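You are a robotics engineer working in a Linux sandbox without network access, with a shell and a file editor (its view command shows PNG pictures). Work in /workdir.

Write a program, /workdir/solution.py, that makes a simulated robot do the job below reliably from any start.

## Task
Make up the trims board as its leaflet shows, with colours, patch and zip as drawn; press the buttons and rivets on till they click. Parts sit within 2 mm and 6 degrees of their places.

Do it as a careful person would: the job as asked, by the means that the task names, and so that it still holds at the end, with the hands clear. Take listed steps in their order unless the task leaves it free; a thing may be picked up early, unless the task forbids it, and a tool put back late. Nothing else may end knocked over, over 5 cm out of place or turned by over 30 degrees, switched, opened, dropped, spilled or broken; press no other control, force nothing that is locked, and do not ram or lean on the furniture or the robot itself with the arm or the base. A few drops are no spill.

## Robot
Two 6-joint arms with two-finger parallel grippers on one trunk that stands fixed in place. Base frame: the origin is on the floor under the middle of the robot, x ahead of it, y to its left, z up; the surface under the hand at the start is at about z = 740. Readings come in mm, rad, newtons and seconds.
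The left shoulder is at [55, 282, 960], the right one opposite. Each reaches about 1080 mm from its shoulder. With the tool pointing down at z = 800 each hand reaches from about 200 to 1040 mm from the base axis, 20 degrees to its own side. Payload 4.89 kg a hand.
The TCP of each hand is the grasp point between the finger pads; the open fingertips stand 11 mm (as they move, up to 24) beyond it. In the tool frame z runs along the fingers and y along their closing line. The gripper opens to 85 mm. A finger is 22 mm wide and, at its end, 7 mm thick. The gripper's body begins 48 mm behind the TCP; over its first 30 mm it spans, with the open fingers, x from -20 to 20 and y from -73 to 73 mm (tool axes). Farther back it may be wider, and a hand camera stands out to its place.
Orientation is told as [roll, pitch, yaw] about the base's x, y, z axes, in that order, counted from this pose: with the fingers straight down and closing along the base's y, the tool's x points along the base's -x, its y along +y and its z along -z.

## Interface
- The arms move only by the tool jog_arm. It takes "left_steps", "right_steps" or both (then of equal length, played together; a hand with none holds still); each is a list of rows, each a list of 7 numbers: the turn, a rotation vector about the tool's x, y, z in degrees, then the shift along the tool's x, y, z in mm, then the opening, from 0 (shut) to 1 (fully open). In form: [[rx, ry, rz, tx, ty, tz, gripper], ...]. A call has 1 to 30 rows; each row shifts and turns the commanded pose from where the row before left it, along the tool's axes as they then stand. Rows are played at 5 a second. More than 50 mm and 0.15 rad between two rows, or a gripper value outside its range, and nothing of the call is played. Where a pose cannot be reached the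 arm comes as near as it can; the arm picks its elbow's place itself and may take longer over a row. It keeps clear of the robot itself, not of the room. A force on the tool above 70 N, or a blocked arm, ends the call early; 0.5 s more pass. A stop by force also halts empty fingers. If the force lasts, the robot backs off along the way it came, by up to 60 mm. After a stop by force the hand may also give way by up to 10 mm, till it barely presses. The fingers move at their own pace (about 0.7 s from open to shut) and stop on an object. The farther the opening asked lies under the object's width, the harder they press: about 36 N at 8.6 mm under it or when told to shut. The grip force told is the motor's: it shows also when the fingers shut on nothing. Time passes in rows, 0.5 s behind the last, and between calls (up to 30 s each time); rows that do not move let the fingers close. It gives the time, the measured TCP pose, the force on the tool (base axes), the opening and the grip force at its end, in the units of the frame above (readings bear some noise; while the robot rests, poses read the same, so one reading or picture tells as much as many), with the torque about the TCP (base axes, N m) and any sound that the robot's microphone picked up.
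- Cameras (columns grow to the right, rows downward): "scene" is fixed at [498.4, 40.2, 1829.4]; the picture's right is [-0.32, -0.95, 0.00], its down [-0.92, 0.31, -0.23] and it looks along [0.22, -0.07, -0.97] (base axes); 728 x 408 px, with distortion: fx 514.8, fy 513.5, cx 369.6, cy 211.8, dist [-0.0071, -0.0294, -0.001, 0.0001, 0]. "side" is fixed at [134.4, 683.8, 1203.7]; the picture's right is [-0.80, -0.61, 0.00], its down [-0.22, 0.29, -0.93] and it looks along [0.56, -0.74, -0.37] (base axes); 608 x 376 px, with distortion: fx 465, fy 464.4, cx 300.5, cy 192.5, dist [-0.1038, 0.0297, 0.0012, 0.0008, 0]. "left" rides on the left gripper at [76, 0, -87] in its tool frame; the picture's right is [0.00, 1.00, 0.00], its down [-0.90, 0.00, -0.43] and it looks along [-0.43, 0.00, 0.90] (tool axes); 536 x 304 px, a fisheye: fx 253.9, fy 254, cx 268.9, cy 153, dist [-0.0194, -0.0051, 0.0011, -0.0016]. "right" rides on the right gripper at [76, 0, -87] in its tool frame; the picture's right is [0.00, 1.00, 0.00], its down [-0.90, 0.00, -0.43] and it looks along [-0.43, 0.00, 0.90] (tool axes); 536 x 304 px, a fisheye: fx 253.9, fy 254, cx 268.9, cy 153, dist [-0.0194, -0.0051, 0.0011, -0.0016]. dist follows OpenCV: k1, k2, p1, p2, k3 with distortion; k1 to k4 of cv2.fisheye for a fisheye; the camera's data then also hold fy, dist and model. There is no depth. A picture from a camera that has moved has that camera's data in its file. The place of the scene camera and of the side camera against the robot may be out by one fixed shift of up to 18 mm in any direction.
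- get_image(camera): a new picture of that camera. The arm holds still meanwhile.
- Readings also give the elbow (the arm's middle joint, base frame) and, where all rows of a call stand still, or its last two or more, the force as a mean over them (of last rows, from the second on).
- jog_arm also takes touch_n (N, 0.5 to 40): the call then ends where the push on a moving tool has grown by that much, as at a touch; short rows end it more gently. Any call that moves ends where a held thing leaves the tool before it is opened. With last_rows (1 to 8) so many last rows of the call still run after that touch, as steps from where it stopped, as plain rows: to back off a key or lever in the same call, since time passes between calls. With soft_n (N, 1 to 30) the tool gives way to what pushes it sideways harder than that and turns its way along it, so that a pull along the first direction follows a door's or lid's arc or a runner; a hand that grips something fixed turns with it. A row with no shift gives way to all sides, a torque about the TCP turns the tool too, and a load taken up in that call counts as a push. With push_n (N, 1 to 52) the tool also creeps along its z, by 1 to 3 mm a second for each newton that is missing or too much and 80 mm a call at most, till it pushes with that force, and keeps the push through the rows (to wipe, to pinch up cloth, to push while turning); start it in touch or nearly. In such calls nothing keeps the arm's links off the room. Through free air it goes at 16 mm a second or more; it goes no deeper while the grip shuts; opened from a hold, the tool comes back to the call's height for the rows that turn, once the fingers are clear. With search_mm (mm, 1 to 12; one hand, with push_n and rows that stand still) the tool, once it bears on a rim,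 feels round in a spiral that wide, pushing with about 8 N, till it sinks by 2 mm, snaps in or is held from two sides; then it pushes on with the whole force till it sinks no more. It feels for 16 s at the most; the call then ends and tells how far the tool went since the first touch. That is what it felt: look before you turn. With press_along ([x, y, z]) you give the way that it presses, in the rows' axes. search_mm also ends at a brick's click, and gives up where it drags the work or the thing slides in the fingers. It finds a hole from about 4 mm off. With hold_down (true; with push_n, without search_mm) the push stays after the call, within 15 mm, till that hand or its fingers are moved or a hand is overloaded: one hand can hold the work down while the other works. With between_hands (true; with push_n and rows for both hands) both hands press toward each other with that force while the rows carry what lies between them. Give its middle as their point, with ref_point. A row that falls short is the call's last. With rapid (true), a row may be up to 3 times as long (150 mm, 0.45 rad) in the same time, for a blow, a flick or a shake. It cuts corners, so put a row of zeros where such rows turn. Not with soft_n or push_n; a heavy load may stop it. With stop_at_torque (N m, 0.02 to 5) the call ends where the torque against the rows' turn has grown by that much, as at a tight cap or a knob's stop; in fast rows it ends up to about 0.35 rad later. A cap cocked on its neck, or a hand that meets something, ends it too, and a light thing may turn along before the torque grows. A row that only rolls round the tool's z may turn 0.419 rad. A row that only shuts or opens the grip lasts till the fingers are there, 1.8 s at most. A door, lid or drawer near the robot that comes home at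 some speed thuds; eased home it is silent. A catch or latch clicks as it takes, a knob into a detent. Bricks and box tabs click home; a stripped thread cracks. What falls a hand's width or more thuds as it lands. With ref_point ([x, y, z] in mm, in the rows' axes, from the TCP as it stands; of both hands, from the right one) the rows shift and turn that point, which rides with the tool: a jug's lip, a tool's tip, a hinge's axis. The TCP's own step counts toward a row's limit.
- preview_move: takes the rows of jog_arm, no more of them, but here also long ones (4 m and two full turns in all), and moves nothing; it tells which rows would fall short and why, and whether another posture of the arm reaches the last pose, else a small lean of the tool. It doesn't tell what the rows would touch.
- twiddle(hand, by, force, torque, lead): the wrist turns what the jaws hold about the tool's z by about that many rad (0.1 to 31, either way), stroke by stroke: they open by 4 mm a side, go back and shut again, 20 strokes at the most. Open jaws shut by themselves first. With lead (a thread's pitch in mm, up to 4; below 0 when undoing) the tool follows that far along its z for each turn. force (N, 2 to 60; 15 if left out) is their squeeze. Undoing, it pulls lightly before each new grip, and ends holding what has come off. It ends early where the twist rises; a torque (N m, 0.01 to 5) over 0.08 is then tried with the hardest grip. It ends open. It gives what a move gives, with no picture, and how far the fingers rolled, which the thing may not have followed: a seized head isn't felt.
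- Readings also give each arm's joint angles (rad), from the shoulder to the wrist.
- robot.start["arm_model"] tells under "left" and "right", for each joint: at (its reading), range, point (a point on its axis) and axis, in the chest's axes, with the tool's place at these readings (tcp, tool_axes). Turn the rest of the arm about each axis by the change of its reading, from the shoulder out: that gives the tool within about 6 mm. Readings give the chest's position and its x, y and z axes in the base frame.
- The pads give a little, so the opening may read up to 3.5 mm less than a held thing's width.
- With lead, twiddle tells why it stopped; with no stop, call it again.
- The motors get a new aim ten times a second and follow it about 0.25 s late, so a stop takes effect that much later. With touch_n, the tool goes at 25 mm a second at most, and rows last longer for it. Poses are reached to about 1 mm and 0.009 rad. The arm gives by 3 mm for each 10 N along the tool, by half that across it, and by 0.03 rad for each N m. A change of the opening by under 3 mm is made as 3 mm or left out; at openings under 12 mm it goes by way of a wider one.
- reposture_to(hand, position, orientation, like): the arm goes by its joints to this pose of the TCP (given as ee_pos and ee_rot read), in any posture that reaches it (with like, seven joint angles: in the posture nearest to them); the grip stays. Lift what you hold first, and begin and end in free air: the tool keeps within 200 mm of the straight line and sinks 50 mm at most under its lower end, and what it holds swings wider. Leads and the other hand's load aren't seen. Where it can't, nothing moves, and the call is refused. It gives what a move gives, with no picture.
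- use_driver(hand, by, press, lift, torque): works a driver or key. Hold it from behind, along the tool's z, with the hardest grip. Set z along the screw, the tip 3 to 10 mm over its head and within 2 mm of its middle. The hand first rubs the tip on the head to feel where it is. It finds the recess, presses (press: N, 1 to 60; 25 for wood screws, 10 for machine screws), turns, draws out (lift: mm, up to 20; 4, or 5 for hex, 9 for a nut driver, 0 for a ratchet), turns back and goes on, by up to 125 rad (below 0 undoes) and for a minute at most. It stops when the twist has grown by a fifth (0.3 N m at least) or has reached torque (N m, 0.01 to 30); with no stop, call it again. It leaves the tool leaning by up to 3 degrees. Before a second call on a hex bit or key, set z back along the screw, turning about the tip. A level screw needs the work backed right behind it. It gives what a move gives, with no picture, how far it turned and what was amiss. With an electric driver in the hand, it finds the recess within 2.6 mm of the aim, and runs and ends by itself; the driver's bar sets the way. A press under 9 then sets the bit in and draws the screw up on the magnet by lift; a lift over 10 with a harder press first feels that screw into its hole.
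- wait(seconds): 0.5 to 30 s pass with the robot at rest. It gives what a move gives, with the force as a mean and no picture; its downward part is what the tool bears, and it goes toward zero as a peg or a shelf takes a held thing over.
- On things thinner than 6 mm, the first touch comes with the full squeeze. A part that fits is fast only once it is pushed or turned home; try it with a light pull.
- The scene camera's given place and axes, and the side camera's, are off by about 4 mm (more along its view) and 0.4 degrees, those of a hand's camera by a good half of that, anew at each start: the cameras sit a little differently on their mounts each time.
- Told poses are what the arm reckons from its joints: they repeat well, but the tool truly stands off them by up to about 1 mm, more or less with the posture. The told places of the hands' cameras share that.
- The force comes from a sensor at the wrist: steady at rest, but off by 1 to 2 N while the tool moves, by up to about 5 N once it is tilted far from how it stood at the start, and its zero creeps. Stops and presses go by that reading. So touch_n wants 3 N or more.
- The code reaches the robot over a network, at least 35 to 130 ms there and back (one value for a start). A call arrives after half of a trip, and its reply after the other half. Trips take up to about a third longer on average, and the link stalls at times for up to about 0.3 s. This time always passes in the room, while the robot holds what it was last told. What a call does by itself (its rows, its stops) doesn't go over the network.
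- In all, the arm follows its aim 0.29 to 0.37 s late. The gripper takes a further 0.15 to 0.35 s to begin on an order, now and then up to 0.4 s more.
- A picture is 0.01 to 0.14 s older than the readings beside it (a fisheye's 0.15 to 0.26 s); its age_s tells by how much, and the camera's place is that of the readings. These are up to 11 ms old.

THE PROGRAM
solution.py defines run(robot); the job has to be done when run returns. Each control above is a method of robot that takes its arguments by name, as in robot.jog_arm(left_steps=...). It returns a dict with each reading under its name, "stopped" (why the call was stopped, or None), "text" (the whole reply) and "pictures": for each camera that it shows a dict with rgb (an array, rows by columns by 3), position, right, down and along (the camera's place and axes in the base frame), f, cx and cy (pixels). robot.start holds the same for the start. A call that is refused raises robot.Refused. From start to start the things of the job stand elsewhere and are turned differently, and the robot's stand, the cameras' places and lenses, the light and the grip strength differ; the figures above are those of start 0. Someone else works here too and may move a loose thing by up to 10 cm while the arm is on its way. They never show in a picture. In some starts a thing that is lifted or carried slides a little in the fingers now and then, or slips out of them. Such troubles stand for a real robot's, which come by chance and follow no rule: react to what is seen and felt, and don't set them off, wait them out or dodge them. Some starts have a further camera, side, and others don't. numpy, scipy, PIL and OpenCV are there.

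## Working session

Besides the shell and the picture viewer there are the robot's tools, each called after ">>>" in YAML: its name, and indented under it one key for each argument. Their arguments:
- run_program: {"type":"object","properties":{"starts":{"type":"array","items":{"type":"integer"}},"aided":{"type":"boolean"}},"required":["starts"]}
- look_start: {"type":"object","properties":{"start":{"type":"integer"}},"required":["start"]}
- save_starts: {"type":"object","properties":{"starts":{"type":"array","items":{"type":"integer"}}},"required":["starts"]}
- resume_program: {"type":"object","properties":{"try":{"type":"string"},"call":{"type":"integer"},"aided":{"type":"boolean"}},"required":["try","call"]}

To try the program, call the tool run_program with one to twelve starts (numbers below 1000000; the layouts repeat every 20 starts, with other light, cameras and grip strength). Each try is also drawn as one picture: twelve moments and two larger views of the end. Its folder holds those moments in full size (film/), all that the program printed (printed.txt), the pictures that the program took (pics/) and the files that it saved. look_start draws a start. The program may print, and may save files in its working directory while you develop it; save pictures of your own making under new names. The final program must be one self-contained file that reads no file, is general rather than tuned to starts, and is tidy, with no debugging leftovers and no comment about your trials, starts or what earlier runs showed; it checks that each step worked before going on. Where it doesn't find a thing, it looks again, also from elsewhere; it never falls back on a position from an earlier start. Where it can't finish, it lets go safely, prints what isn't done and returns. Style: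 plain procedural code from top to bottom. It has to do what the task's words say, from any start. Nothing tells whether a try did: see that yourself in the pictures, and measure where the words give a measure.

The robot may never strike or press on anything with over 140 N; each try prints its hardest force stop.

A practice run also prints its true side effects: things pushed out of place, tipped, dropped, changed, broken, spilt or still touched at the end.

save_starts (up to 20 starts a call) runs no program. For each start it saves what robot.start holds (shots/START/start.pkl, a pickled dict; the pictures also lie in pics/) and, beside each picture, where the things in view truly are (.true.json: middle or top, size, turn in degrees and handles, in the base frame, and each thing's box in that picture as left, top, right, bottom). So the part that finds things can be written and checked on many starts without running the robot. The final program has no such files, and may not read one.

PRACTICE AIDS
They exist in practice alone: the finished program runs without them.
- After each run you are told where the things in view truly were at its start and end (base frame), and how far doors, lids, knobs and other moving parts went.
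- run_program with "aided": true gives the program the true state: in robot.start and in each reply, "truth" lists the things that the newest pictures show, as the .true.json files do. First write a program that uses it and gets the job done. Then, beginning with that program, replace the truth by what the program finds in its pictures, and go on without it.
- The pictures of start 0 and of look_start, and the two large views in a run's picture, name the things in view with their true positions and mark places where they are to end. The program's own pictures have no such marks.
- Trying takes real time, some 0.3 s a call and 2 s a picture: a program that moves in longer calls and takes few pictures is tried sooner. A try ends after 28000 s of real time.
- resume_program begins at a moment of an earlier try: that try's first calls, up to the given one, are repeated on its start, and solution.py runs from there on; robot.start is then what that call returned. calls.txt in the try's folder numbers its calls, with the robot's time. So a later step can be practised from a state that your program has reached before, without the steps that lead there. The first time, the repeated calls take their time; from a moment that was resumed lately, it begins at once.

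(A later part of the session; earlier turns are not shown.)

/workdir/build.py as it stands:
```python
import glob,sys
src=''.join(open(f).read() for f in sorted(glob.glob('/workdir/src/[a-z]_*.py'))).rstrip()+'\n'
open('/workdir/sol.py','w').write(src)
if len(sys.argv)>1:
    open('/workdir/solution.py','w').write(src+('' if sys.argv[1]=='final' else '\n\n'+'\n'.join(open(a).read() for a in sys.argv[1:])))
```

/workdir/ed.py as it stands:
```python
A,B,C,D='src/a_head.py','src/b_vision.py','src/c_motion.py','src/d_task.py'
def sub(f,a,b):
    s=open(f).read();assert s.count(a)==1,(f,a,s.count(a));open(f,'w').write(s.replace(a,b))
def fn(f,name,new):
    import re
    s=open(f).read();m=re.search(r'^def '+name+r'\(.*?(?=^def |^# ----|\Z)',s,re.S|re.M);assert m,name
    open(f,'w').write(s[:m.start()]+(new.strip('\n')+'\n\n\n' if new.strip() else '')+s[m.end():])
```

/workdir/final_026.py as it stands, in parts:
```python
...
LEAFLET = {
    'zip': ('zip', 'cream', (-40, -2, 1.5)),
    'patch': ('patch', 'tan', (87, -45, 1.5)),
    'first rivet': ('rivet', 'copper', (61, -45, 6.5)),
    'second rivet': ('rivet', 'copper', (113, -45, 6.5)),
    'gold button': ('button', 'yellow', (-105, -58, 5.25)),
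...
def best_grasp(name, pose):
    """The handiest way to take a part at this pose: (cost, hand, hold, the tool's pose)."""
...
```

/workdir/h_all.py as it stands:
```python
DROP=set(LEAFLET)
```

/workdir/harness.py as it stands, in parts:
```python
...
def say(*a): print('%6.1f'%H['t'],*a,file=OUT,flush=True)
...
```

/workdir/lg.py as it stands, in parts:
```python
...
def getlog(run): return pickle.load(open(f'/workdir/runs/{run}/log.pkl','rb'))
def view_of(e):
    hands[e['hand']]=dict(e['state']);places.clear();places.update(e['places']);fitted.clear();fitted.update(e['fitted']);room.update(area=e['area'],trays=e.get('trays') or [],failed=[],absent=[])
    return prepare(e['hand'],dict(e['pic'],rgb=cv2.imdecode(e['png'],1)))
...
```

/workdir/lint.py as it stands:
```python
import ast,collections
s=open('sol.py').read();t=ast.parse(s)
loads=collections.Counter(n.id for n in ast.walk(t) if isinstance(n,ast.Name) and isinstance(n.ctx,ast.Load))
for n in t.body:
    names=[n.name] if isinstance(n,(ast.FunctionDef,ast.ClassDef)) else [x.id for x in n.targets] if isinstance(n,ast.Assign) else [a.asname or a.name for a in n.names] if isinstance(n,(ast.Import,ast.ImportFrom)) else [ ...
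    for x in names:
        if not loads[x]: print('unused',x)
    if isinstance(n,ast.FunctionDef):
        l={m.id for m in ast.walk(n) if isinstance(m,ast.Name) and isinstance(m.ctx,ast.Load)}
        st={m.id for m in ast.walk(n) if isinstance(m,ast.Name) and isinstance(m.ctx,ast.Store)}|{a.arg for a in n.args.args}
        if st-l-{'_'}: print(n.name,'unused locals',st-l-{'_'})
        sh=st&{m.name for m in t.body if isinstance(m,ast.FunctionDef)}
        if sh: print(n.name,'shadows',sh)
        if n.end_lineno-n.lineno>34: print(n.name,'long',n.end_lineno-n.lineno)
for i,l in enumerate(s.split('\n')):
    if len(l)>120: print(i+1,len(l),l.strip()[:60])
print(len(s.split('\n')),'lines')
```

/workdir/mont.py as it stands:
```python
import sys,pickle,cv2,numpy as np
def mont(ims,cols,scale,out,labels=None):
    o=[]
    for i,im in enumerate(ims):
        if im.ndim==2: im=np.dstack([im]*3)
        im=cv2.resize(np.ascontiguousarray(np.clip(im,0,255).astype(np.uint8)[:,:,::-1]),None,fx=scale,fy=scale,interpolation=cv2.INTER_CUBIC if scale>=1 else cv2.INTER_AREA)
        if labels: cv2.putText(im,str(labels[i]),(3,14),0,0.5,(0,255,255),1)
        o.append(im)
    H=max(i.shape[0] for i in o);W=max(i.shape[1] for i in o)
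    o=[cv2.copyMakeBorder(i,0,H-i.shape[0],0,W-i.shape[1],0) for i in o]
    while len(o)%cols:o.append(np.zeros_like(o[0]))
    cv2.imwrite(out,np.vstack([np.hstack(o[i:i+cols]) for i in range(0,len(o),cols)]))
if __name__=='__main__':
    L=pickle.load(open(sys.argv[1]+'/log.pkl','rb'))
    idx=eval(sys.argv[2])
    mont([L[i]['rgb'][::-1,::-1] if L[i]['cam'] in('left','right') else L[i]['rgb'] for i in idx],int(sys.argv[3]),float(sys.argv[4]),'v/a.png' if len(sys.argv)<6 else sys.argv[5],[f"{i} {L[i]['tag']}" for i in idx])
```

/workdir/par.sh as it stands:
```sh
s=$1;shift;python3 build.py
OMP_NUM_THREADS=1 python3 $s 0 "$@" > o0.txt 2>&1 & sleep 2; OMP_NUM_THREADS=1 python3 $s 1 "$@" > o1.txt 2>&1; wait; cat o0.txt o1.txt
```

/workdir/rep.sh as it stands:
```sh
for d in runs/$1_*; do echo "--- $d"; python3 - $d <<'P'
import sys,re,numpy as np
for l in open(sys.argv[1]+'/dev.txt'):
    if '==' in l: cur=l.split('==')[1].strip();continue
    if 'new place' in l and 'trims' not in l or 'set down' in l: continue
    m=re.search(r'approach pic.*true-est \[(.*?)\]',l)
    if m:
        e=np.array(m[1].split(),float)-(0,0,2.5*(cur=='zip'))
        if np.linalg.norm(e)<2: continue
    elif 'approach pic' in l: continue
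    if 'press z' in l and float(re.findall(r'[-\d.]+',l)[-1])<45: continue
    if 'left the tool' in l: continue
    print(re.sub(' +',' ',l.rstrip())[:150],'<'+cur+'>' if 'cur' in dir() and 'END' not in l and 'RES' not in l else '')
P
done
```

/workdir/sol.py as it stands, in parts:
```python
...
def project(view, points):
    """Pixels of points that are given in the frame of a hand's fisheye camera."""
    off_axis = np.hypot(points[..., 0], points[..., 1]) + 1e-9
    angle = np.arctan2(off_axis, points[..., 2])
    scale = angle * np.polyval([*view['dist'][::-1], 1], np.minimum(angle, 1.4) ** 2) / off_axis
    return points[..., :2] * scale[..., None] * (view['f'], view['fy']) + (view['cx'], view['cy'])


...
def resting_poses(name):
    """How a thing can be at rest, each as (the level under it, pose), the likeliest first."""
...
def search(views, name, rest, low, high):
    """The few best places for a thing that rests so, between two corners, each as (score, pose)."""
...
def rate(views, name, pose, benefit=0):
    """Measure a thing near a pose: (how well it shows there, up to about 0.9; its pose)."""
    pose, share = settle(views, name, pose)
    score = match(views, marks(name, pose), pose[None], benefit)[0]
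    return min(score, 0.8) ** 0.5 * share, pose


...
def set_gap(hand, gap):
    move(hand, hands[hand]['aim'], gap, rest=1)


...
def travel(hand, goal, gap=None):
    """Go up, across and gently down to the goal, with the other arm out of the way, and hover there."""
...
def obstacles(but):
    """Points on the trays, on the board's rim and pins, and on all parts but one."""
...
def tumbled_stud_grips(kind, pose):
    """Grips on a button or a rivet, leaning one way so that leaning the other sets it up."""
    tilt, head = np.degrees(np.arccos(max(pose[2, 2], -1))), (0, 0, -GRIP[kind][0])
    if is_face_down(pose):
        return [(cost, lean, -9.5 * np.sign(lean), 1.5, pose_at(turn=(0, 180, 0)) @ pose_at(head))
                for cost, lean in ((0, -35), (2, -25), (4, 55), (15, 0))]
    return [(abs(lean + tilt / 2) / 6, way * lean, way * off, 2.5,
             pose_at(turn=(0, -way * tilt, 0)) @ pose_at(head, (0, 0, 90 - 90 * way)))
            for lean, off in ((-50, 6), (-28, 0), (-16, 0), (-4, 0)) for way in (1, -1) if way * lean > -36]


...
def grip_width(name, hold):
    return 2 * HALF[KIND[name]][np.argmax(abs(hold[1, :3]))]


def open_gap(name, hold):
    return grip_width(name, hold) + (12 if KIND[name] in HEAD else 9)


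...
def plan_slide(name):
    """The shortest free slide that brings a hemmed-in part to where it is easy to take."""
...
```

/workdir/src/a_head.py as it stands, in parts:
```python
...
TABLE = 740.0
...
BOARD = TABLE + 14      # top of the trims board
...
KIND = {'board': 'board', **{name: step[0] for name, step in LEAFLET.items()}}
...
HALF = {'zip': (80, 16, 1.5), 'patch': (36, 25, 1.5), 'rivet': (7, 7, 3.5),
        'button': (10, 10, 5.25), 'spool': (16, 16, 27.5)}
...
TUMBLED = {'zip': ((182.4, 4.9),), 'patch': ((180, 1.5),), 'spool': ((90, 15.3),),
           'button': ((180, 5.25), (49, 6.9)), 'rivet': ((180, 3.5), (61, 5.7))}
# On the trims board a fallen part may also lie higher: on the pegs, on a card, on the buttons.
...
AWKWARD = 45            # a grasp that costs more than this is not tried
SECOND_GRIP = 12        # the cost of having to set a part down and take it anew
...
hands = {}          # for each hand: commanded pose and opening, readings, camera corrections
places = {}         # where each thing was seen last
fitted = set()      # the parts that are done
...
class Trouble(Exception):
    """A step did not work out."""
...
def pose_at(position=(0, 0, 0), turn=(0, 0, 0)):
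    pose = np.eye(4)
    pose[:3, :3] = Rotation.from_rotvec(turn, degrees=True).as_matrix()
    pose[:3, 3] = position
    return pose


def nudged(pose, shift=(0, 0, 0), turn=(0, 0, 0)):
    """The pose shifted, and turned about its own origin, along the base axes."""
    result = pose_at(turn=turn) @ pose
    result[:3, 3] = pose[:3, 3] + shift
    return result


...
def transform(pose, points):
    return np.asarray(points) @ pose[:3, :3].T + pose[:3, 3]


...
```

View /workdir/v/a.png

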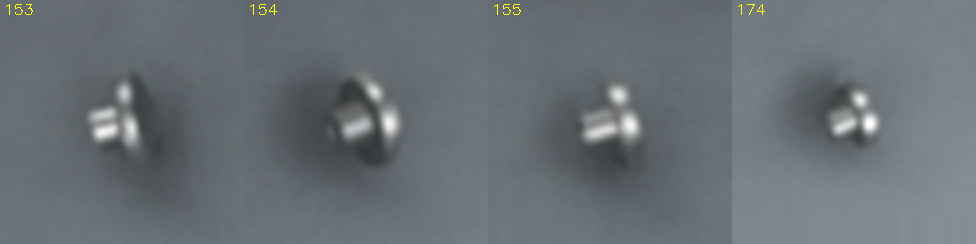

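```bash
cd /workdir && cat > e54.py <<'E'
from ed import *
sub(C,"((0, -35), (2, -25), (4, 55), (15, 0))]","((0, -35), (4, 63), (SECOND_GRIP, 0), (SECOND_GRIP + 3, 16))]")
E
python3 e54.py; cat > t42.py <<'E'
from lg import *
L=getlog('031_start204')
n='silver button';c=np.array((662,339,750.))
for extra in ((),((90,10),)):
  TUMBLED['button']=TUMBLED['button'][:2]+extra
  for g in (range(153,156),range(159,163),range(163,167),range(167,175)):
    V=[view_of(L[i]) for i in g];places.pop(n,None);t0=time.time()
    o=[]
    for level,rest in resting_poses(n):
        if level==TABLE:
            for score,pose in search(V,n,rest,c[:2]-25,c[:2]+25)[:1]:
                r,p=rate(V,n,pose);o.append('%.0f:s%.2f r%.2f t%.0f e%.1f'%(np.degrees(np.arccos(rest[2,2])),score,r,np.degrees(np.arccos(np.clip(p[2,2],-1,1))),norm(p[:3,3]-c)))
    print(n[:3],g,' | '.join(o))
V=[view_of(L[i]) for i in range(153,156)]
for v in V:
    u=project(v,transform(inv(v['camera']),c)).round().astype(int);t=v['tones'][u[1]-12:u[1]+13:3,u[0]-9:u[0]+10:3]
print(t[...,0].round(2),t[...,1].round(2),t[...,2].round(1),sep='\n')
E
python3 t42.py
```

```text
sil range(153, 156) 0:s0.44 r0.16 t0 e6.6 | 180:s0.38 r0.08 t0 e10.8 | 49:s0.31 r0.16 t49 e3.4
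sil range(159, 163) 0:s0.34 r0.25 t0 e7.7 | 180:s0.32 r0.30 t180 e8.0 | 49:s0.23 r0.16 t49 e5.4
sil range(163, 167) 0:s0.37 r0.25 t0 e5.1 | 180:s0.32 r0.28 t180 e5.1 | 49:s0.20 r0.23 t73 e5.0
sil range(167, 175) 0:s0.36 r0.24 t0 e5.2 | 180:s0.26 r0.24 t180 e5.7 | 49:s0.16 r0.18 t49 e4.2
sil range(153, 156) 0:s0.44 r0.16 t0 e6.6 | 180:s0.38 r0.08 t0 e10.8 | 49:s0.31 r0.16 t49 e3.4 | 90:s0.42 r0.37 t90 e0.8
sil range(159, 163) 0:s0.34 r0.25 t0 e7.7 | 180:s0.32 r0.30 t180 e8.0 | 49:s0.23 r0.16 t49 e5.4 | 90:s0.37 r0.46 t90 e1.5
sil range(163, 167) 0:s0.37 r0.25 t0 e5.1 | 180:s0.32 r0.28 t180 e5.1 | 49:s0.20 r0.23 t73 e5.0 | 90:s0.30 r0.40 t90 e1.1
sil range(167, 175) 0:s0.36 r0.24 t0 e5.2 | 180:s0.26 r0.24 t180 e5.7 | 49:s0.16 r0.18 t49 e4.2 | 90:s0.23 r0.27 t90 e0.4
[[-0.02 -0.01 -0.01 -0.02 -0.02 -0.02 -0.02]
 [-0.02 -0.02 -0.02 -0.01 -0.01 -0.02 -0.  ]
 [-0.01  0.   -0.01 -0.01 -0.01 -0.   -0.01]
 [-0.01  0.02  0.02  0.02  0.03  0.02 -0.02]
 [-0.01  0.04  0.04  0.05  0.05  0.03 -0.  ]
 [-0.02  0.03  0.04  0.04  0.04  0.03 -0.  ]
 [-0.02  0.01  0.04  0.02  0.01 -0.01 -0.01]
 [-0.02 -0.01  0.04  0.03 -0.01 -0.02 -0.02]
 [-0.02 -0.01  0.01  0.01 -0.02 -0.02 -0.02]]
[[ 0.01  0.01  0.02  0.01  0.01  0.01  0.  ]
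 [ 0.01 -0.01  0.01  0.01  0.01  0.01  0.01]
 [-0.   -0.03 -0.02 -0.01  0.    0.    0.01]
 [-0.   -0.03 -0.03 -0.03 -0.04 -0.03 -0.  ]
 [-0.   -0.04 -0.05 -0.05 -0.04 -0.04  0.  ]
 [ 0.01 -0.04 -0.05 -0.05 -0.04 -0.04 -0.  ]
 [ 0.01 -0.01 -0.04 -0.04 -0.02 -0.    0.01]
 [ 0.01 -0.   -0.04 -0.04 -0.01  0.    0.  ]
 [ 0.01  0.01 -0.02 -0.03  0.    0.01  0.01]]
[[-0.2 -0.3 -0.3 -0.4 -0.3 -0.3 -0.2]
 [-0.3 -0.4 -0.5 -0.5 -0.4 -0.4 -0.3]
 [-0.3 -0.4 -0.5 -0.6 -0.5 -0.4 -0.3]
 [-0.2 -0.1 -0.2 -0.4 -0.1 -0.1 -0.3]
 [-0.2  0.5  0.3  0.4  0.4  0.1 -0.3]
 [-0.2  0.3  0.2  0.1  0.1  0.  -0.3]
 [-0.2 -0.1  0.1 -0.1 -0.2 -0.2 -0.3]
 [-0.1 -0.1  0.4  0.2 -0.2 -0.2 -0.2]
 [-0.1 -0.1 -0.  -0.1 -0.2 -0.2 -0.1]]
```

```bash
cd /workdir && cat > e55.py <<'E'
from ed import *
sub(A,"'button': ((180, 5.25), (49, 6.9)), 'rivet': ((180, 3.5), (61, 5.7))}","'button': ((180, 5.25), (49, 6.9), (90, 10)), 'rivet': ((180, 3.5), (61, 5.7))}")
E
python3 e55.py; cat > h_edge.py <<'E'
# practice of recovery: the harness lets parts go beside the board's edge or over the zip
_line_up=line_up;DROPPED=set()
def line_up(hand,name):
    if name in DROPPED or KIND[name] in('zip','spool'): return _line_up(hand,name)
    DROPPED.add(name);st=hands[hand];rng=np.random.default_rng(int(abs(st['pose'][0,3])*100));hold=st['load'][1]
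    if name=='patch': spot=(rng.uniform(-90,50),rng.uniform(-45,25),25)
    else:
        r=HALF[KIND[name]][0]+rng.uniform(0,4);s=rng.choice([-1,1])
        spot=(rng.uniform(-110,110),s*(90+r),8) if rng.random()<.6 else (s*(130+r),rng.uniform(-70,70),8)
    part=st['aim']@hold;goal=nudged(st['aim'],transform(places['board'],spot)-part[:3,3])
    travel(hand,goal);st['load']=None;set_gap(hand,open_gap(name,hold))
    say('  LET GO',np.round(spot));raise Trouble('practice')
_lsg=lying_spool_grips;ENDS=set()
def lying_spool_grips():
    g=_lsg()
    return g if H['name'] in ENDS else [(c-20,*r) for c,*r in g if c>=20]+[(c+25,*r) for c,*r in g if c<20]
_sd=set_down
def set_down(hand): ENDS.add(H['name']);_sd(hand)
E
python3 lint.py; python3 build.py harness.py h_edge.py
```

```text
measure long 35
unused run
1582 lines
```

>>> run_program:
  starts: [217,218,207]
  aided: true

```text
start 217: the program ran to its end; ended at 1926 s after 955 calls; force stops 0; side effects: none; picture: runs/032_start217/film.png
truly, at the start (base frame, mm): trims board middle [803.0, 32.0, 761.0], turned -166.0 degrees; sample spool middle [879.0, -396.0, 755.0], turned 165.0 degrees; sample spool middle [949.0, -112.0, 755.0], turned -4.0 degrees; sample spool middle [898.0, -223.0, 775.0], turned 131.0 degrees; waist patch middle [778.0, 254.0, 758.0], turned -100.0 degrees; zip card middle [799.0, -237.0, 761.0], turned -99.0 degrees; tack button middle [876.0, 263.0, 761.0], turned -100.0 degrees; tack button middle [893.0, 361.0, 761.0], turned -100.0 degrees; tack button middle [868.0, 213.0, 761.0], turned -100.0 degrees; tack button middle [885.0, 312.0, 761.0], turned -100.0 degrees; patch rivet middle [799.0, 377.0, 759.0], turned -100.0 degrees; patch rivet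 middle [792.0, 332.0, 759.0], turned -100.0 degrees; button board middle [826.0, 296.0, 749.0], turned -100.0 degrees; spool board middle [844.0, -244.0, 750.0], turned -99.0 degrees
truly, at the end (base frame, mm): trims board middle [796.0, 34.0, 761.0], turned -165.0 degrees; sample spool middle [906.0, 4.0, 781.0], turned -86.0 degrees; sample spool middle [850.0, -11.0, 781.0], turned -179.0 degrees; sample spool middle [794.0, -27.0, 781.0], turned 26.0 degrees; waist patch middle [701.0, 54.0, 755.0], turned -164.0 degrees; zip card middle [835.0, 46.0, 758.0], turned -165.0 degrees; tack button middle [883.0, 117.0, 759.0], turned -64.0 degrees; tack button middle [842.0, 106.0, 759.0], turned -170.0 degrees; tack button middle [802.0, 95.0, 759.0], turned -41.0 degrees; tack button middle [761.0, 84.0, 759.0], turned 31.0 degrees; patch rivet middle [726.0, 61.0, 761.0], turned 44.0 degrees; patch rivet middle [676.0, 47.0, 761.0], turned -36.0 degrees
Looking again: practice.
Looking again: practice.
Looking again: practice.
Looking again: something is in the way of the left hand.
Looking again: practice.
Looking again: practice.
Looking again: the black button is not where it was.
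Looking again: practice.
The trims board is made up.

start 218: the program ran to its end; ended at 2266 s after 1113 calls; force stops 0; side effects: none; picture: runs/032_start218/film.png
truly, at the start (base frame, mm): trims board middle [649.0, -64.0, 761.0], turned -99.0 degrees; sample spool middle [591.0, -364.0, 755.0], turned 96.0 degrees; sample spool middle [772.0, -223.0, 755.0], turned -175.0 degrees; sample spool middle [770.0, -460.0, 775.0], turned 76.0 degrees; waist patch middle [625.0, 161.0, 758.0], turned -97.0 degrees; zip card middle [682.0, -370.0, 761.0], turned -87.0 degrees; tack button middle [723.0, 174.0, 761.0], turned -97.0 degrees; tack button middle [735.0, 273.0, 761.0], turned -97.0 degrees; tack button middle [716.0, 124.0, 761.0], turned -97.0 degrees; tack button middle [729.0, 224.0, 761.0], turned -97.0 degrees; patch rivet middle [640.0, 285.0, 759.0], turned -97.0 degrees; patch rivet middle [635.0, 240.0, 759.0], turned -97.0 degrees; button board middle [671.0, 206.0, 749.0], turned -97.0 degrees; spool board middle [726.0, -368.0, 750.0], turned -87.0 degrees; tension bar leaflet middle [954.0, 145.0, 873.0], turned -90.0 degrees; trims board leaflet middle [954.0, -314.0, 873.0], turned -90.0 degrees
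truly, at the end (base frame, mm): trims board middle [648.0, -65.0, 761.0], turned -99.0 degrees; sample spool middle [720.0, 23.0, 781.0], turned -47.0 degrees; sample spool middle [711.0, -34.0, 781.0], turned 119.0 degrees; sample spool middle [702.0, -91.0, 781.0], turned 8.0 degrees; waist patch middle [591.0, -143.0, 755.0], turned -99.0 degrees; zip card middle [653.0, -24.0, 758.0], turned -99.0 degrees; tack button middle [607.0, 48.0, 759.0], turned 0.0 degrees; tack button middle [601.0, 7.0, 759.0], turned 21.0 degrees; tack button middle [594.0, -35.0, 759.0], turned -32.0 degrees; tack button middle [588.0, -76.0, 759.0], turned 125.0 degrees; patch rivet middle [587.0, -169.0, 761.0], turned -170.0 degrees; patch rivet middle [595.0, -118.0, 761.0], turned 134.0 degrees; spool board middle [727.0, -368.0, 750.0], turned -87.0 degrees; button board middle [671.0, 205.0, 749.0], turned -97.0 degrees
Looking again: practice.
Looking again: practice.
Looking again: practice.
Looking again: the right hand lost its part.
Looking again: the second rivet is not where it was.
Looking again: practice.
Looking again: practice.
Looking again: practice.
Looking again: the right hand lost its part.
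Looking again: practice.
Looking again: the right hand lost its part.
Looking again: the right hand lost its part.
The trims board is made up.

start 207: the program ran to its end; ended at 1830 s after 919 calls; force stops 0; side effects: none; picture: runs/032_start207/film.png
truly, at the start (base frame, mm): trims board middle [708.0, -64.0, 761.0], turned -13.0 degrees; sample spool middle [865.0, -492.0, 755.0], turned 4.0 degrees; sample spool middle [871.0, -369.0, 775.0], turned -176.0 degrees; sample spool middle [760.0, -218.0, 755.0], turned 166.0 degrees; waist patch middle [778.0, 138.0, 758.0], turned -94.0 degrees; zip card middle [785.0, -350.0, 761.0], turned -90.0 degrees; tack button middle [875.0, 156.0, 761.0], turned -94.0 degrees; tack button middle [882.0, 256.0, 761.0], turned -94.0 degrees; tack button middle [871.0, 106.0, 761.0], turned -94.0 degrees; tack button middle [878.0, 206.0, 761.0], turned -94.0 degrees; patch rivet middle [787.0, 262.0, 759.0], turned -94.0 degrees; patch rivet middle [784.0, 217.0, 759.0], turned -94.0 degrees; spool board middle [830.0, -350.0, 750.0], turned -90.0 degrees; trims board leaflet middle [1048.0, -319.0, 873.0], turned -92.0 degrees; button board middle [821.0, 185.0, 749.0], turned -94.0 degrees
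truly, at the end (base frame, mm): trims board middle [707.0, -67.0, 761.0], turned -14.0 degrees; sample spool middle [626.0, 11.0, 781.0], turned -117.0 degrees; sample spool middle [682.0, -2.0, 781.0], turned -63.0 degrees; sample spool middle [738.0, -16.0, 781.0], turned -9.0 degrees; waist patch middle [781.0, -131.0, 755.0], turned -14.0 degrees; zip card middle [669.0, -59.0, 758.0], turned -13.0 degrees; tack button middle [591.0, -99.0, 759.0], turned -146.0 degrees; tack button middle [632.0, -108.0, 759.0], turned 128.0 degrees; tack button middle [673.0, -118.0, 759.0], turned -153.0 degrees; tack button middle [714.0, -128.0, 759.0], turned -40.0 degrees; patch rivet middle [806.0, -137.0, 761.0], turned -108.0 degrees; patch rivet middle [756.0, -125.0, 761.0], turned -138.0 degrees
Looking again: practice.
Looking again: practice.
Looking again: practice.
Looking again: the fingers missed the second rivet.
Looking again: practice.
Looking again: practice.
Looking again: practice.
Looking again: practice.
Looking again: the right hand lost its part.
The trims board is made up.
```

```bash
cd /workdir; cp -r src src_032; bash rep.sh 032 | grep -v "nearby moved\|load pic\|slide_free', 'move" | cut -c1-135
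```

```text
--- runs/032_start207
 136.5 LET GO [-76. -8. 25.] <patch>
 293.6 LET GO [-38. -97. 8.] <first rivet>
 497.2 LET GO [65. 99. 8.] <second rivet>
 561.7 gap 0.0 tip z 741.9 F [1.1 2.5 1. ] <second rivet>
 563.5 gap 26.0 tip z 742.0 F [ 0. 0.6 -0.2] <second rivet>
 565.4 TROUBLE pick the fingers missed the second rivet pic 74 <second rivet>
 574.6 new place trims board [707.0, -67.0, 761.0] -14.0 0 <second rivet>
 578.9 board True [-0.8 -2.8] -0.89 sh 1.00 <second rivet>
 610.3 TROUBLE approach no hand can take the second rivet where it is pic 84 <second rivet>
 630.0 SLID [791.7 12.8 743.5] [810.4 19.2 743.5] <second rivet>
 782.1 LET GO [-140. -57. 8.] <gold button>
1004.9 LET GO [-141. 23. 8.] <silver button>
1155.9 LET GO [-13. 104. 8.] <black button>
1296.9 LET GO [-141. 17. 8.] <red button>
1490.7 gap 54.9 tip z 749.0 F [-0.7 -0.5 -0.4] <yellow spool>
1534.9 TROUBLE move the right hand lost its part pic 184 <yellow spool>
1719.8 gap 54.9 tip z 749.9 F [ 0.8 0.6 -0.6] <green spool>
1830.3 RESULT ok 
1830.3 END cpu 257 pics 220 [] 
--- runs/032_start217
 144.5 LET GO [-75. 16. 25.] <patch>
 282.1 gap 50.0 tip z 740.8 F [-0.2 0.6 3.5] <patch>
 334.2 LET GO [139. -0. 8.] <first rivet>
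 562.9 LET GO [-141. -30. 8.] <second rivet>
 693.9 new place trims board [800.0, 33.0, 761.0] -166.0 0 <second rivet>
 739.3 ['put_on', 'move'] ['stopped in row 14 (left hand): the force on the tool changed'] <gold button>
 741.0 TROUBLE put_on something is in the way of the left hand pic 88 <gold button>
 902.5 LET GO [-140. 56. 8.] <silver button>
1161.2 LET GO [ 103. -101. 8.] <black button>
1184.0 survey pic 141 ['black button off 115'] <black button>
1244.8 TROUBLE find_nearby the black button is not where it was pic 148 <black button>
1439.6 LET GO [144. 39. 8.] <red button>
1561.5 thread False err [0.7 1.1 9.6] [-0. -0.1 0. ] F [-0.1 0.2 0.2] <red button>
1563.3 new place trims board [797.0, 34.0, 761.0] -165.0 0 <red button>
1563.3 board True [-2.8 1.1] 0.56 sh 1.00 <red button>
1636.0 gap 54.8 tip z 748.8 F [ 0. 0.4 -0.1] <yellow spool>
1756.6 gap 55.2 tip z 747.0 F [ 0.1 -0.3 -0.1] <white spool>
1908.2 NOT seated patch sh 1.00 pic 215 <green spool>
1926.0 RESULT ok 
1926.0 END cpu 363 pics 222 [] 
--- runs/032_start218
 156.2 LET GO [-20. 15. 25.] <patch>
 183.0 survey pic 27 ['patch off 4'] <patch>
 249.4 gap 71.9 tip z 753.7 F [ 0. -0.1 0.3] <patch>
 343.4 LET GO [ 57. -99. 8.] <first rivet>
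 568.5 LET GO [139. 16. 8.] <second rivet>
 643.2 TROUBLE move the right hand lost its part pic 78 <second rivet>
 724.4 survey pic 97 ['second rivet off 54'] <second rivet>
 744.4 TROUBLE find_nearby the second rivet is not where it was pic 101 <second rivet>
 943.1 LET GO [-140. -54. 8.] <gold button>
1136.7 LET GO [141. 26. 8.] <silver button>
1352.9 LET GO [ 49. -104. 8.] <black button>
1454.5 TROUBLE move the right hand lost its part pic 187 <black button>
1475.9 survey pic 194 ['white spool off 16'] <black button>
1643.3 LET GO [ 98. -102. 8.] <red button>
1772.4 gap 54.8 tip z 748.8 F [ 0.4 -0.6 -0.1] <yellow spool>
1814.9 TROUBLE move the right hand lost its part pic 227 <yellow spool>
1979.5 gap 55.1 tip z 750.3 F [ 0.5 -0.2 0. ] <white spool>
2096.7 TROUBLE move the right hand lost its part pic 260 <green spool>
2143.7 gap 54.8 tip z 749.0 F [-0.2 -0.2 0.1] <green spool>
2265.4 RESULT ok 
2265.4 END cpu 455 pics 286 [] 
```

```bash
cd /workdir && cat > t47.py <<'E'
from lg import *
import final_026 as old
runs=sorted(glob.glob('runs/02[34]_*/log.pkl'))
for r in runs[int(sys.argv[1])::2]:
    run=r.split('/')[1];L=getlog(run)
    for e in L[:12]: view_of(e)
    o=[];worst=0
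    for n in LEAFLET:
        i=[i for i,e in enumerate(L) if e['name']==n and 'approach' in e['stack']]
        if not i: continue
        view_of(L[i[0]+1])
        if n not in places: continue
        for a,b in((old.hands,hands),(old.places,places),(old.fitted,fitted),(old.room,room)): a.clear();a.update(b)
        c,h,hold,tool=best_grasp(n,places[n]);c0,h0,hold0,tool0=old.best_grasp(n,places[n]);worst=max(worst,c)
        lean=lambda hold:np.degrees(np.arctan2(hold[0,2],-hold[2,2]))
        if h!=h0 or not np.allclose(hold,hold0,atol=.01) or abs(c-c0)>3: o.append('%s %.0f>%.0f lean %.0f>%.0f x %.0f>%.0f w%d'%(n,c0,c,lean(hold0),lean(hold),hold0[0,3],hold[0,3],grip_width(n,hold)))
    print(run,'worst %.0f'%worst,o,flush=True)
E
timeout 570 bash par.sh t47.py
```

```text
023_start40 worst 4 []
023_start43 worst 6 []
023_start45 worst 5 []
023_start47 worst 6 []
023_start49 worst 4 []
024_start51 worst 5 []
024_start53 worst 4 []
024_start55 worst 6 []
024_start57 worst 5 []
024_start59 worst 4 []
023_start42 worst 9 []
023_start44 worst 6 []
023_start46 worst 6 []
023_start48 worst 8 []
023_start50 worst 4 []
024_start52 worst 10 []
024_start54 worst 5 []
024_start56 worst 10 []
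024_start58 worst 4 []
024_start61 worst 12 []
```

```bash
cd /workdir && python3 build.py harness.py h_all.py h_drop2.py
```

```text
(no output)
```

>>> run_program:
  starts: [204,206,212,215,216,219]
  aided: true

```text
start 204: the program ran to its end; ended at 2012 s after 992 calls; force stops 0; side effects: none; picture: runs/033_start204/film.png
truly, at the start (base frame, mm): trims board middle [757.0, 44.0, 761.0], turned 11.0 degrees; sample spool middle [859.0, -335.0, 775.0], turned -160.0 degrees; sample spool middle [781.0, -308.0, 775.0], turned -167.0 degrees; sample spool middle [719.0, -161.0, 775.0], turned 58.0 degrees; waist patch middle [785.0, 229.0, 758.0], turned -86.0 degrees; zip card middle [755.0, -217.0, 761.0], turned -106.0 degrees; tack button middle [878.0, 261.0, 761.0], turned -86.0 degrees; tack button middle [871.0, 360.0, 761.0], turned -86.0 degrees; tack button middle [882.0, 211.0, 761.0], turned -86.0 degrees; tack button middle [875.0, 310.0, 761.0], turned -86.0 degrees; patch rivet middle [776.0, 353.0, 759.0], turned -86.0 degrees; patch rivet middle [780.0, 308.0, 759.0], turned -86.0 degrees; spool board middle [798.0, -230.0, 750.0], turned -106.0 degrees
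truly, at the end (base frame, mm): trims board middle [758.0, 44.0, 761.0], turned 11.0 degrees; sample spool middle [651.0, 81.0, 781.0], turned 180.0 degrees; sample spool middle [709.0, 92.0, 781.0], turned 29.0 degrees; sample spool middle [766.0, 103.0, 781.0], turned -20.0 degrees; waist patch middle [852.0, 16.0, 755.0], turned 12.0 degrees; zip card middle [720.0, 35.0, 758.0], turned 11.0 degrees; tack button middle [667.0, -33.0, 759.0], turned 8.0 degrees; tack button middle [708.0, -25.0, 759.0], turned -128.0 degrees; tack button middle [749.0, -17.0, 759.0], turned 63.0 degrees; tack button middle [790.0, -9.0, 759.0], turned 75.0 degrees; patch rivet middle [878.0, 22.0, 761.0], turned -83.0 degrees; patch rivet middle [827.0, 12.0, 761.0], turned -104.0 degrees
Looking again: practice.
Looking again: practice.
Looking again: practice.
Looking again: practice.
Looking again: the second rivet is not where it was.
Looking again: practice.
Looking again: practice.
Looking again: practice.
Looking again: practice.
Looking again: the red button is not where it was.
Looking again: practice.
Looking again: practice.
Looking again: practice.
The trims board is made up.

start 206: the program ran to its end; ended at 2097 s after 1062 calls; force stops 0; side effects: none; picture: runs/033_start206/film.png
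truly, at the start (base frame, mm): trims board middle [755.0, 71.0, 761.0], turned 7.0 degrees; sample spool middle [884.0, -246.0, 775.0], turned 4.0 degrees; sample spool middle [800.0, -153.0, 775.0], turned -55.0 degrees; sample spool middle [807.0, -235.0, 775.0], turned -115.0 degrees; waist patch middle [786.0, 326.0, 758.0], turned -82.0 degrees; zip card middle [752.0, -233.0, 761.0], turned -69.0 degrees; tack button middle [877.0, 364.0, 761.0], turned -82.0 degrees; tack button middle [863.0, 463.0, 761.0], turned -82.0 degrees; tack button middle [884.0, 314.0, 761.0], turned -82.0 degrees; tack button middle [870.0, 413.0, 761.0], turned -82.0 degrees; patch rivet middle [769.0, 449.0, 759.0], turned -82.0 degrees; patch rivet middle [775.0, 405.0, 759.0], turned -82.0 degrees; spool board middle [794.0, -217.0, 750.0], turned -69.0 degrees; button board middle [819.0, 381.0, 749.0], turned -82.0 degrees
truly, at the end (base frame, mm): trims board middle [755.0, 71.0, 761.0], turned 8.0 degrees; sample spool middle [651.0, 114.0, 781.0], turned -5.0 degrees; sample spool middle [707.0, 122.0, 781.0], turned 117.0 degrees; sample spool middle [765.0, 130.0, 781.0], turned 174.0 degrees; waist patch middle [846.0, 38.0, 755.0], turned 8.0 degrees; zip card middle [715.0, 64.0, 758.0], turned 7.0 degrees; tack button middle [658.0, 0.0, 759.0], turned 87.0 degrees; tack button middle [700.0, 5.0, 759.0], turned -149.0 degrees; tack button middle [741.0, 11.0, 759.0], turned -144.0 degrees; tack button middle [783.0, 16.0, 759.0], turned -99.0 degrees; patch rivet middle [873.0, 41.0, 761.0], turned -100.0 degrees; patch rivet middle [821.0, 34.0, 761.0], turned -164.0 degrees
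Looking again: practice.
Looking again: practice.
Looking again: practice.
Looking again: practice.
Looking again: practice.
Looking again: practice.
Looking again: practice.
Looking again: the left hand lost its part.
Looking again: practice.
Looking again: practice.
Looking again: practice.
Looking again: practice.
The trims board is made up.

start 212: the program ran to its end; ended at 2467 s after 1342 calls; force stops 0; side effects: none; picture: runs/033_start212/film.png
truly, at the start (base frame, mm): trims board middle [806.0, -17.0, 761.0], turned 87.0 degrees; sample spool middle [921.0, -430.0, 755.0], turned 6.0 degrees; sample spool middle [861.0, -214.0, 775.0], turned -84.0 degrees; sample spool middle [726.0, -296.0, 775.0], turned 83.0 degrees; waist patch middle [722.0, 221.0, 758.0], turned -101.0 degrees; zip card middle [773.0, -289.0, 761.0], turned -84.0 degrees; tack button middle [820.0, 226.0, 761.0], turned -101.0 degrees; tack button middle [840.0, 324.0, 761.0], turned -101.0 degrees; tack button middle [810.0, 177.0, 761.0], turned -101.0 degrees; tack button middle [830.0, 275.0, 761.0], turned -101.0 degrees; patch rivet middle [747.0, 343.0, 759.0], turned -101.0 degrees; patch rivet middle [738.0, 299.0, 759.0], turned -101.0 degrees; button board middle [771.0, 262.0, 749.0], turned -101.0 degrees; spool board middle [818.0, -284.0, 750.0], turned -84.0 degrees
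truly, at the end (base frame, mm): trims board middle [807.0, -17.0, 761.0], turned 87.0 degrees; sample spool middle [744.0, -112.0, 781.0], turned 174.0 degrees; sample spool middle [748.0, -53.0, 781.0], turned -8.0 degrees; sample spool middle [772.0, -94.0, 769.0], turned -166.0 degrees; waist patch middle [856.0, 67.0, 755.0], turned 87.0 degrees; zip card middle [807.0, -58.0, 758.0], turned 87.0 degrees; tack button middle [859.0, -125.0, 759.0], turned -57.0 degrees; tack button middle [861.0, -83.0, 759.0], turned -20.0 degrees; tack button middle [863.0, -41.0, 759.0], turned 92.0 degrees; tack button middle [866.0, 1.0, 759.0], turned -86.0 degrees; patch rivet middle [857.0, 93.0, 761.0], turned -7.0 degrees; patch rivet middle [855.0, 42.0, 761.0], turned -54.0 degrees
Looking again: practice.
Looking again: practice.
Looking again: practice.
Looking again: practice.
Looking again: the second rivet is not rightly in the fingers.
Looking again: practice.
Looking again: the gold button does not show in its place.
Looking again: practice.
Looking again: practice.
Looking again: the black button is not where it was.
Looking again: practice.
Looking again: practice.
Looking again: practice.
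Looking again: practice.
Looking again: the green spool cannot be slid free.
Looking again: the green spool cannot be slid free.
Looking again: the green spool cannot be slid free.
Looking again: the green spool cannot be slid free.
Looking again: the green spool cannot be slid free.
Looking again: the green spool cannot be slid free.
Looking again: the green spool cannot be slid free.
Looking again: the green spool cannot be slid free.
Looking again: the green spool cannot be slid free.
Looking again: the green spool cannot be slid free.
Looking again: the green spool cannot be slid free.
Stopped: the green spool could not be put on.
Not done: green spool

start 215: the program ran to its end; ended at 1983 s after 976 calls; force stops 0; side effects: none; picture: runs/033_start215/film.png
truly, at the start (base frame, mm): trims board middle [727.0, -65.0, 761.0], turned 170.0 degrees; sample spool middle [838.0, -441.0, 775.0], turned 135.0 degrees; sample spool middle [752.0, -203.0, 755.0], turned -172.0 degrees; sample spool middle [645.0, -371.0, 755.0], turned -85.0 degrees; waist patch middle [730.0, 139.0, 758.0], turned -94.0 degrees; zip card middle [735.0, -350.0, 761.0], turned -90.0 degrees; tack button middle [826.0, 158.0, 761.0], turned -94.0 degrees; tack button middle [833.0, 258.0, 761.0], turned -94.0 degrees; tack button middle [823.0, 108.0, 761.0], turned -94.0 degrees; tack button middle [830.0, 208.0, 761.0], turned -94.0 degrees; patch rivet middle [739.0, 264.0, 759.0], turned -94.0 degrees; patch rivet middle [735.0, 219.0, 759.0], turned -94.0 degrees; spool board middle [780.0, -350.0, 750.0], turned -90.0 degrees; button board middle [773.0, 187.0, 749.0], turned -94.0 degrees; trims board leaflet middle [996.0, -301.0, 873.0],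 turned -91.0 degrees; tension bar leaflet middle [1004.0, 145.0, 873.0], turned -90.0 degrees
truly, at the end (base frame, mm): trims board middle [673.0, -43.0, 761.0], turned 171.0 degrees; sample spool middle [760.0, -115.0, 781.0], turned 101.0 degrees; sample spool middle [703.0, -106.0, 781.0], turned 43.0 degrees; sample spool middle [645.0, -96.0, 781.0], turned 16.0 degrees; waist patch middle [594.0, 16.0, 755.0], turned 171.0 degrees; zip card middle [712.0, -48.0, 758.0], turned 171.0 degrees; tack button middle [786.0, -3.0, 759.0], turned -168.0 degrees; tack button middle [744.0, 4.0, 759.0], turned -138.0 degrees; tack button middle [703.0, 11.0, 759.0], turned 128.0 degrees; tack button middle [661.0, 17.0, 759.0], turned -40.0 degrees; patch rivet middle [568.0, 19.0, 761.0], turned 24.0 degrees; patch rivet middle [620.0, 11.0, 761.0], turned 36.0 degrees; spool board middle [780.0, -350.0, 750.0], turned -90.0 degrees
Looking again: practice.
Looking again: practice.
Looking again: the fingers missed the patch.
Looking again: practice.
Looking again: practice.
Looking again: practice.
Looking again: practice.
Looking again: practice.
Looking again: practice.
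Looking again: practice.
Looking again: practice.
Looking again: practice.
The trims board is made up.

start 216: the program ran to its end; ended at 1770 s after 969 calls; force stops 0; side effects: none; picture: runs/033_start216/film.png
truly, at the start (base frame, mm): trims board middle [660.0, -22.0, 761.0], turned -107.0 degrees; sample spool middle [587.0, -302.0, 755.0], turned -85.0 degrees; sample spool middle [733.0, -292.0, 775.0], turned -50.0 degrees; sample spool middle [820.0, -305.0, 775.0], turned 18.0 degrees; waist patch middle [665.0, 224.0, 758.0], turned -87.0 degrees; zip card middle [679.0, -306.0, 761.0], turned -85.0 degrees; tack button middle [758.0, 254.0, 761.0], turned -87.0 degrees; tack button middle [753.0, 354.0, 761.0], turned -87.0 degrees; tack button middle [761.0, 204.0, 761.0], turned -87.0 degrees; tack button middle [756.0, 304.0, 761.0], turned -87.0 degrees; patch rivet middle [658.0, 349.0, 759.0], turned -87.0 degrees; patch rivet middle [660.0, 304.0, 759.0], turned -87.0 degrees; spool board middle [724.0, -302.0, 750.0], turned -85.0 degrees; button board middle [702.0, 276.0, 749.0], turned -87.0 degrees; trims board leaflet middle [954.0, -245.0, 873.0], turned -90.0 degrees; tension bar leaflet middle [954.0, 195.0, 873.0], turned -90.0 degrees
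truly, at the end (base frame, mm): trims board middle [660.0, -22.0, 761.0], turned -107.0 degrees; sample spool middle [743.0, 55.0, 781.0], turned 32.0 degrees; sample spool middle [727.0, 0.0, 781.0], turned -18.0 degrees; sample spool middle [708.0, -56.0, 781.0], turned 52.0 degrees; waist patch middle [591.0, -91.0, 755.0], turned -107.0 degrees; zip card middle [669.0, 17.0, 758.0], turned -107.0 degrees; tack button middle [635.0, 96.0, 759.0], turned -33.0 degrees; tack button middle [623.0, 56.0, 759.0], turned -64.0 degrees; tack button middle [611.0, 16.0, 759.0], turned 23.0 degrees; tack button middle [598.0, -25.0, 759.0], turned 97.0 degrees; patch rivet middle [599.0, -67.0, 761.0], turned 137.0 degrees; patch rivet middle [583.0, -116.0, 761.0], turned 124.0 degrees; spool board middle [724.0, -302.0, 750.0], turned -85.0 degrees; button board middle [703.0, 266.0, 749.0], turned -89.0 degrees
Looking again: practice.
Looking again: practice.
Looking again: practice.
Looking again: practice.
Looking again: practice.
Looking again: the fingers missed the gold button.
Looking again: practice.
Looking again: the fingers missed the silver button.
Looking again: practice.
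Looking again: practice.
Looking again: practice.
Looking again: practice.
Looking again: practice.
The trims board is made up.

start 219: the program ran to its end; ended at 2115 s after 1083 calls; force stops 0; side effects: none; picture: runs/033_start219/film.png
truly, at the start (base frame, mm): trims board middle [670.0, -35.0, 761.0], turned 87.0 degrees; sample spool middle [586.0, -351.0, 755.0], turned -86.0 degrees; sample spool middle [585.0, -232.0, 755.0], turned -95.0 degrees; sample spool middle [781.0, -305.0, 775.0], turned -93.0 degrees; waist patch middle [661.0, 205.0, 758.0], turned -71.0 degrees; zip card middle [686.0, -301.0, 761.0], turned -93.0 degrees; tack button middle [743.0, 259.0, 761.0], turned -71.0 degrees; tack button middle [711.0, 354.0, 761.0], turned -71.0 degrees; tack button middle [759.0, 212.0, 761.0], turned -71.0 degrees; tack button middle [727.0, 307.0, 761.0], turned -71.0 degrees; patch rivet middle [621.0, 324.0, 759.0], turned -71.0 degrees; patch rivet middle [636.0, 281.0, 759.0], turned -71.0 degrees; button board middle [683.0, 266.0, 749.0], turned -71.0 degrees; tension bar leaflet middle [954.0, 195.0, 873.0], turned -90.0 degrees; spool board middle [731.0, -303.0, 750.0], turned -93.0 degrees
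truly, at the end (base frame, mm): trims board middle [670.0, -35.0, 761.0], turned 86.0 degrees; sample spool middle [607.0, -129.0, 781.0], turned -77.0 degrees; sample spool middle [611.0, -71.0, 781.0], turned -52.0 degrees; sample spool middle [614.0, -13.0, 781.0], turned 49.0 degrees; waist patch middle [720.0, 49.0, 755.0], turned 86.0 degrees; zip card middle [670.0, -75.0, 758.0], turned 87.0 degrees; tack button middle [721.0, -143.0, 759.0], turned 154.0 degrees; tack button middle [724.0, -102.0, 759.0], turned 92.0 degrees; tack button middle [727.0, -60.0, 759.0], turned -123.0 degrees; tack button middle [729.0, -18.0, 759.0], turned -148.0 degrees; patch rivet middle [722.0, 75.0, 761.0], turned 21.0 degrees; patch rivet middle [719.0, 23.0, 761.0], turned -25.0 degrees; button board middle [683.0, 265.0, 749.0], turned -71.0 degrees; spool board middle [731.0, -303.0, 750.0], turned -93.0 degrees
Looking again: practice.
Looking again: practice.
Looking again: practice.
Looking again: practice.
Looking again: practice.
Looking again: practice.
Looking again: practice.
Looking again: practice.
Looking again: practice.
Looking again: practice.
Looking again: practice.
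The trims board is made up.
```

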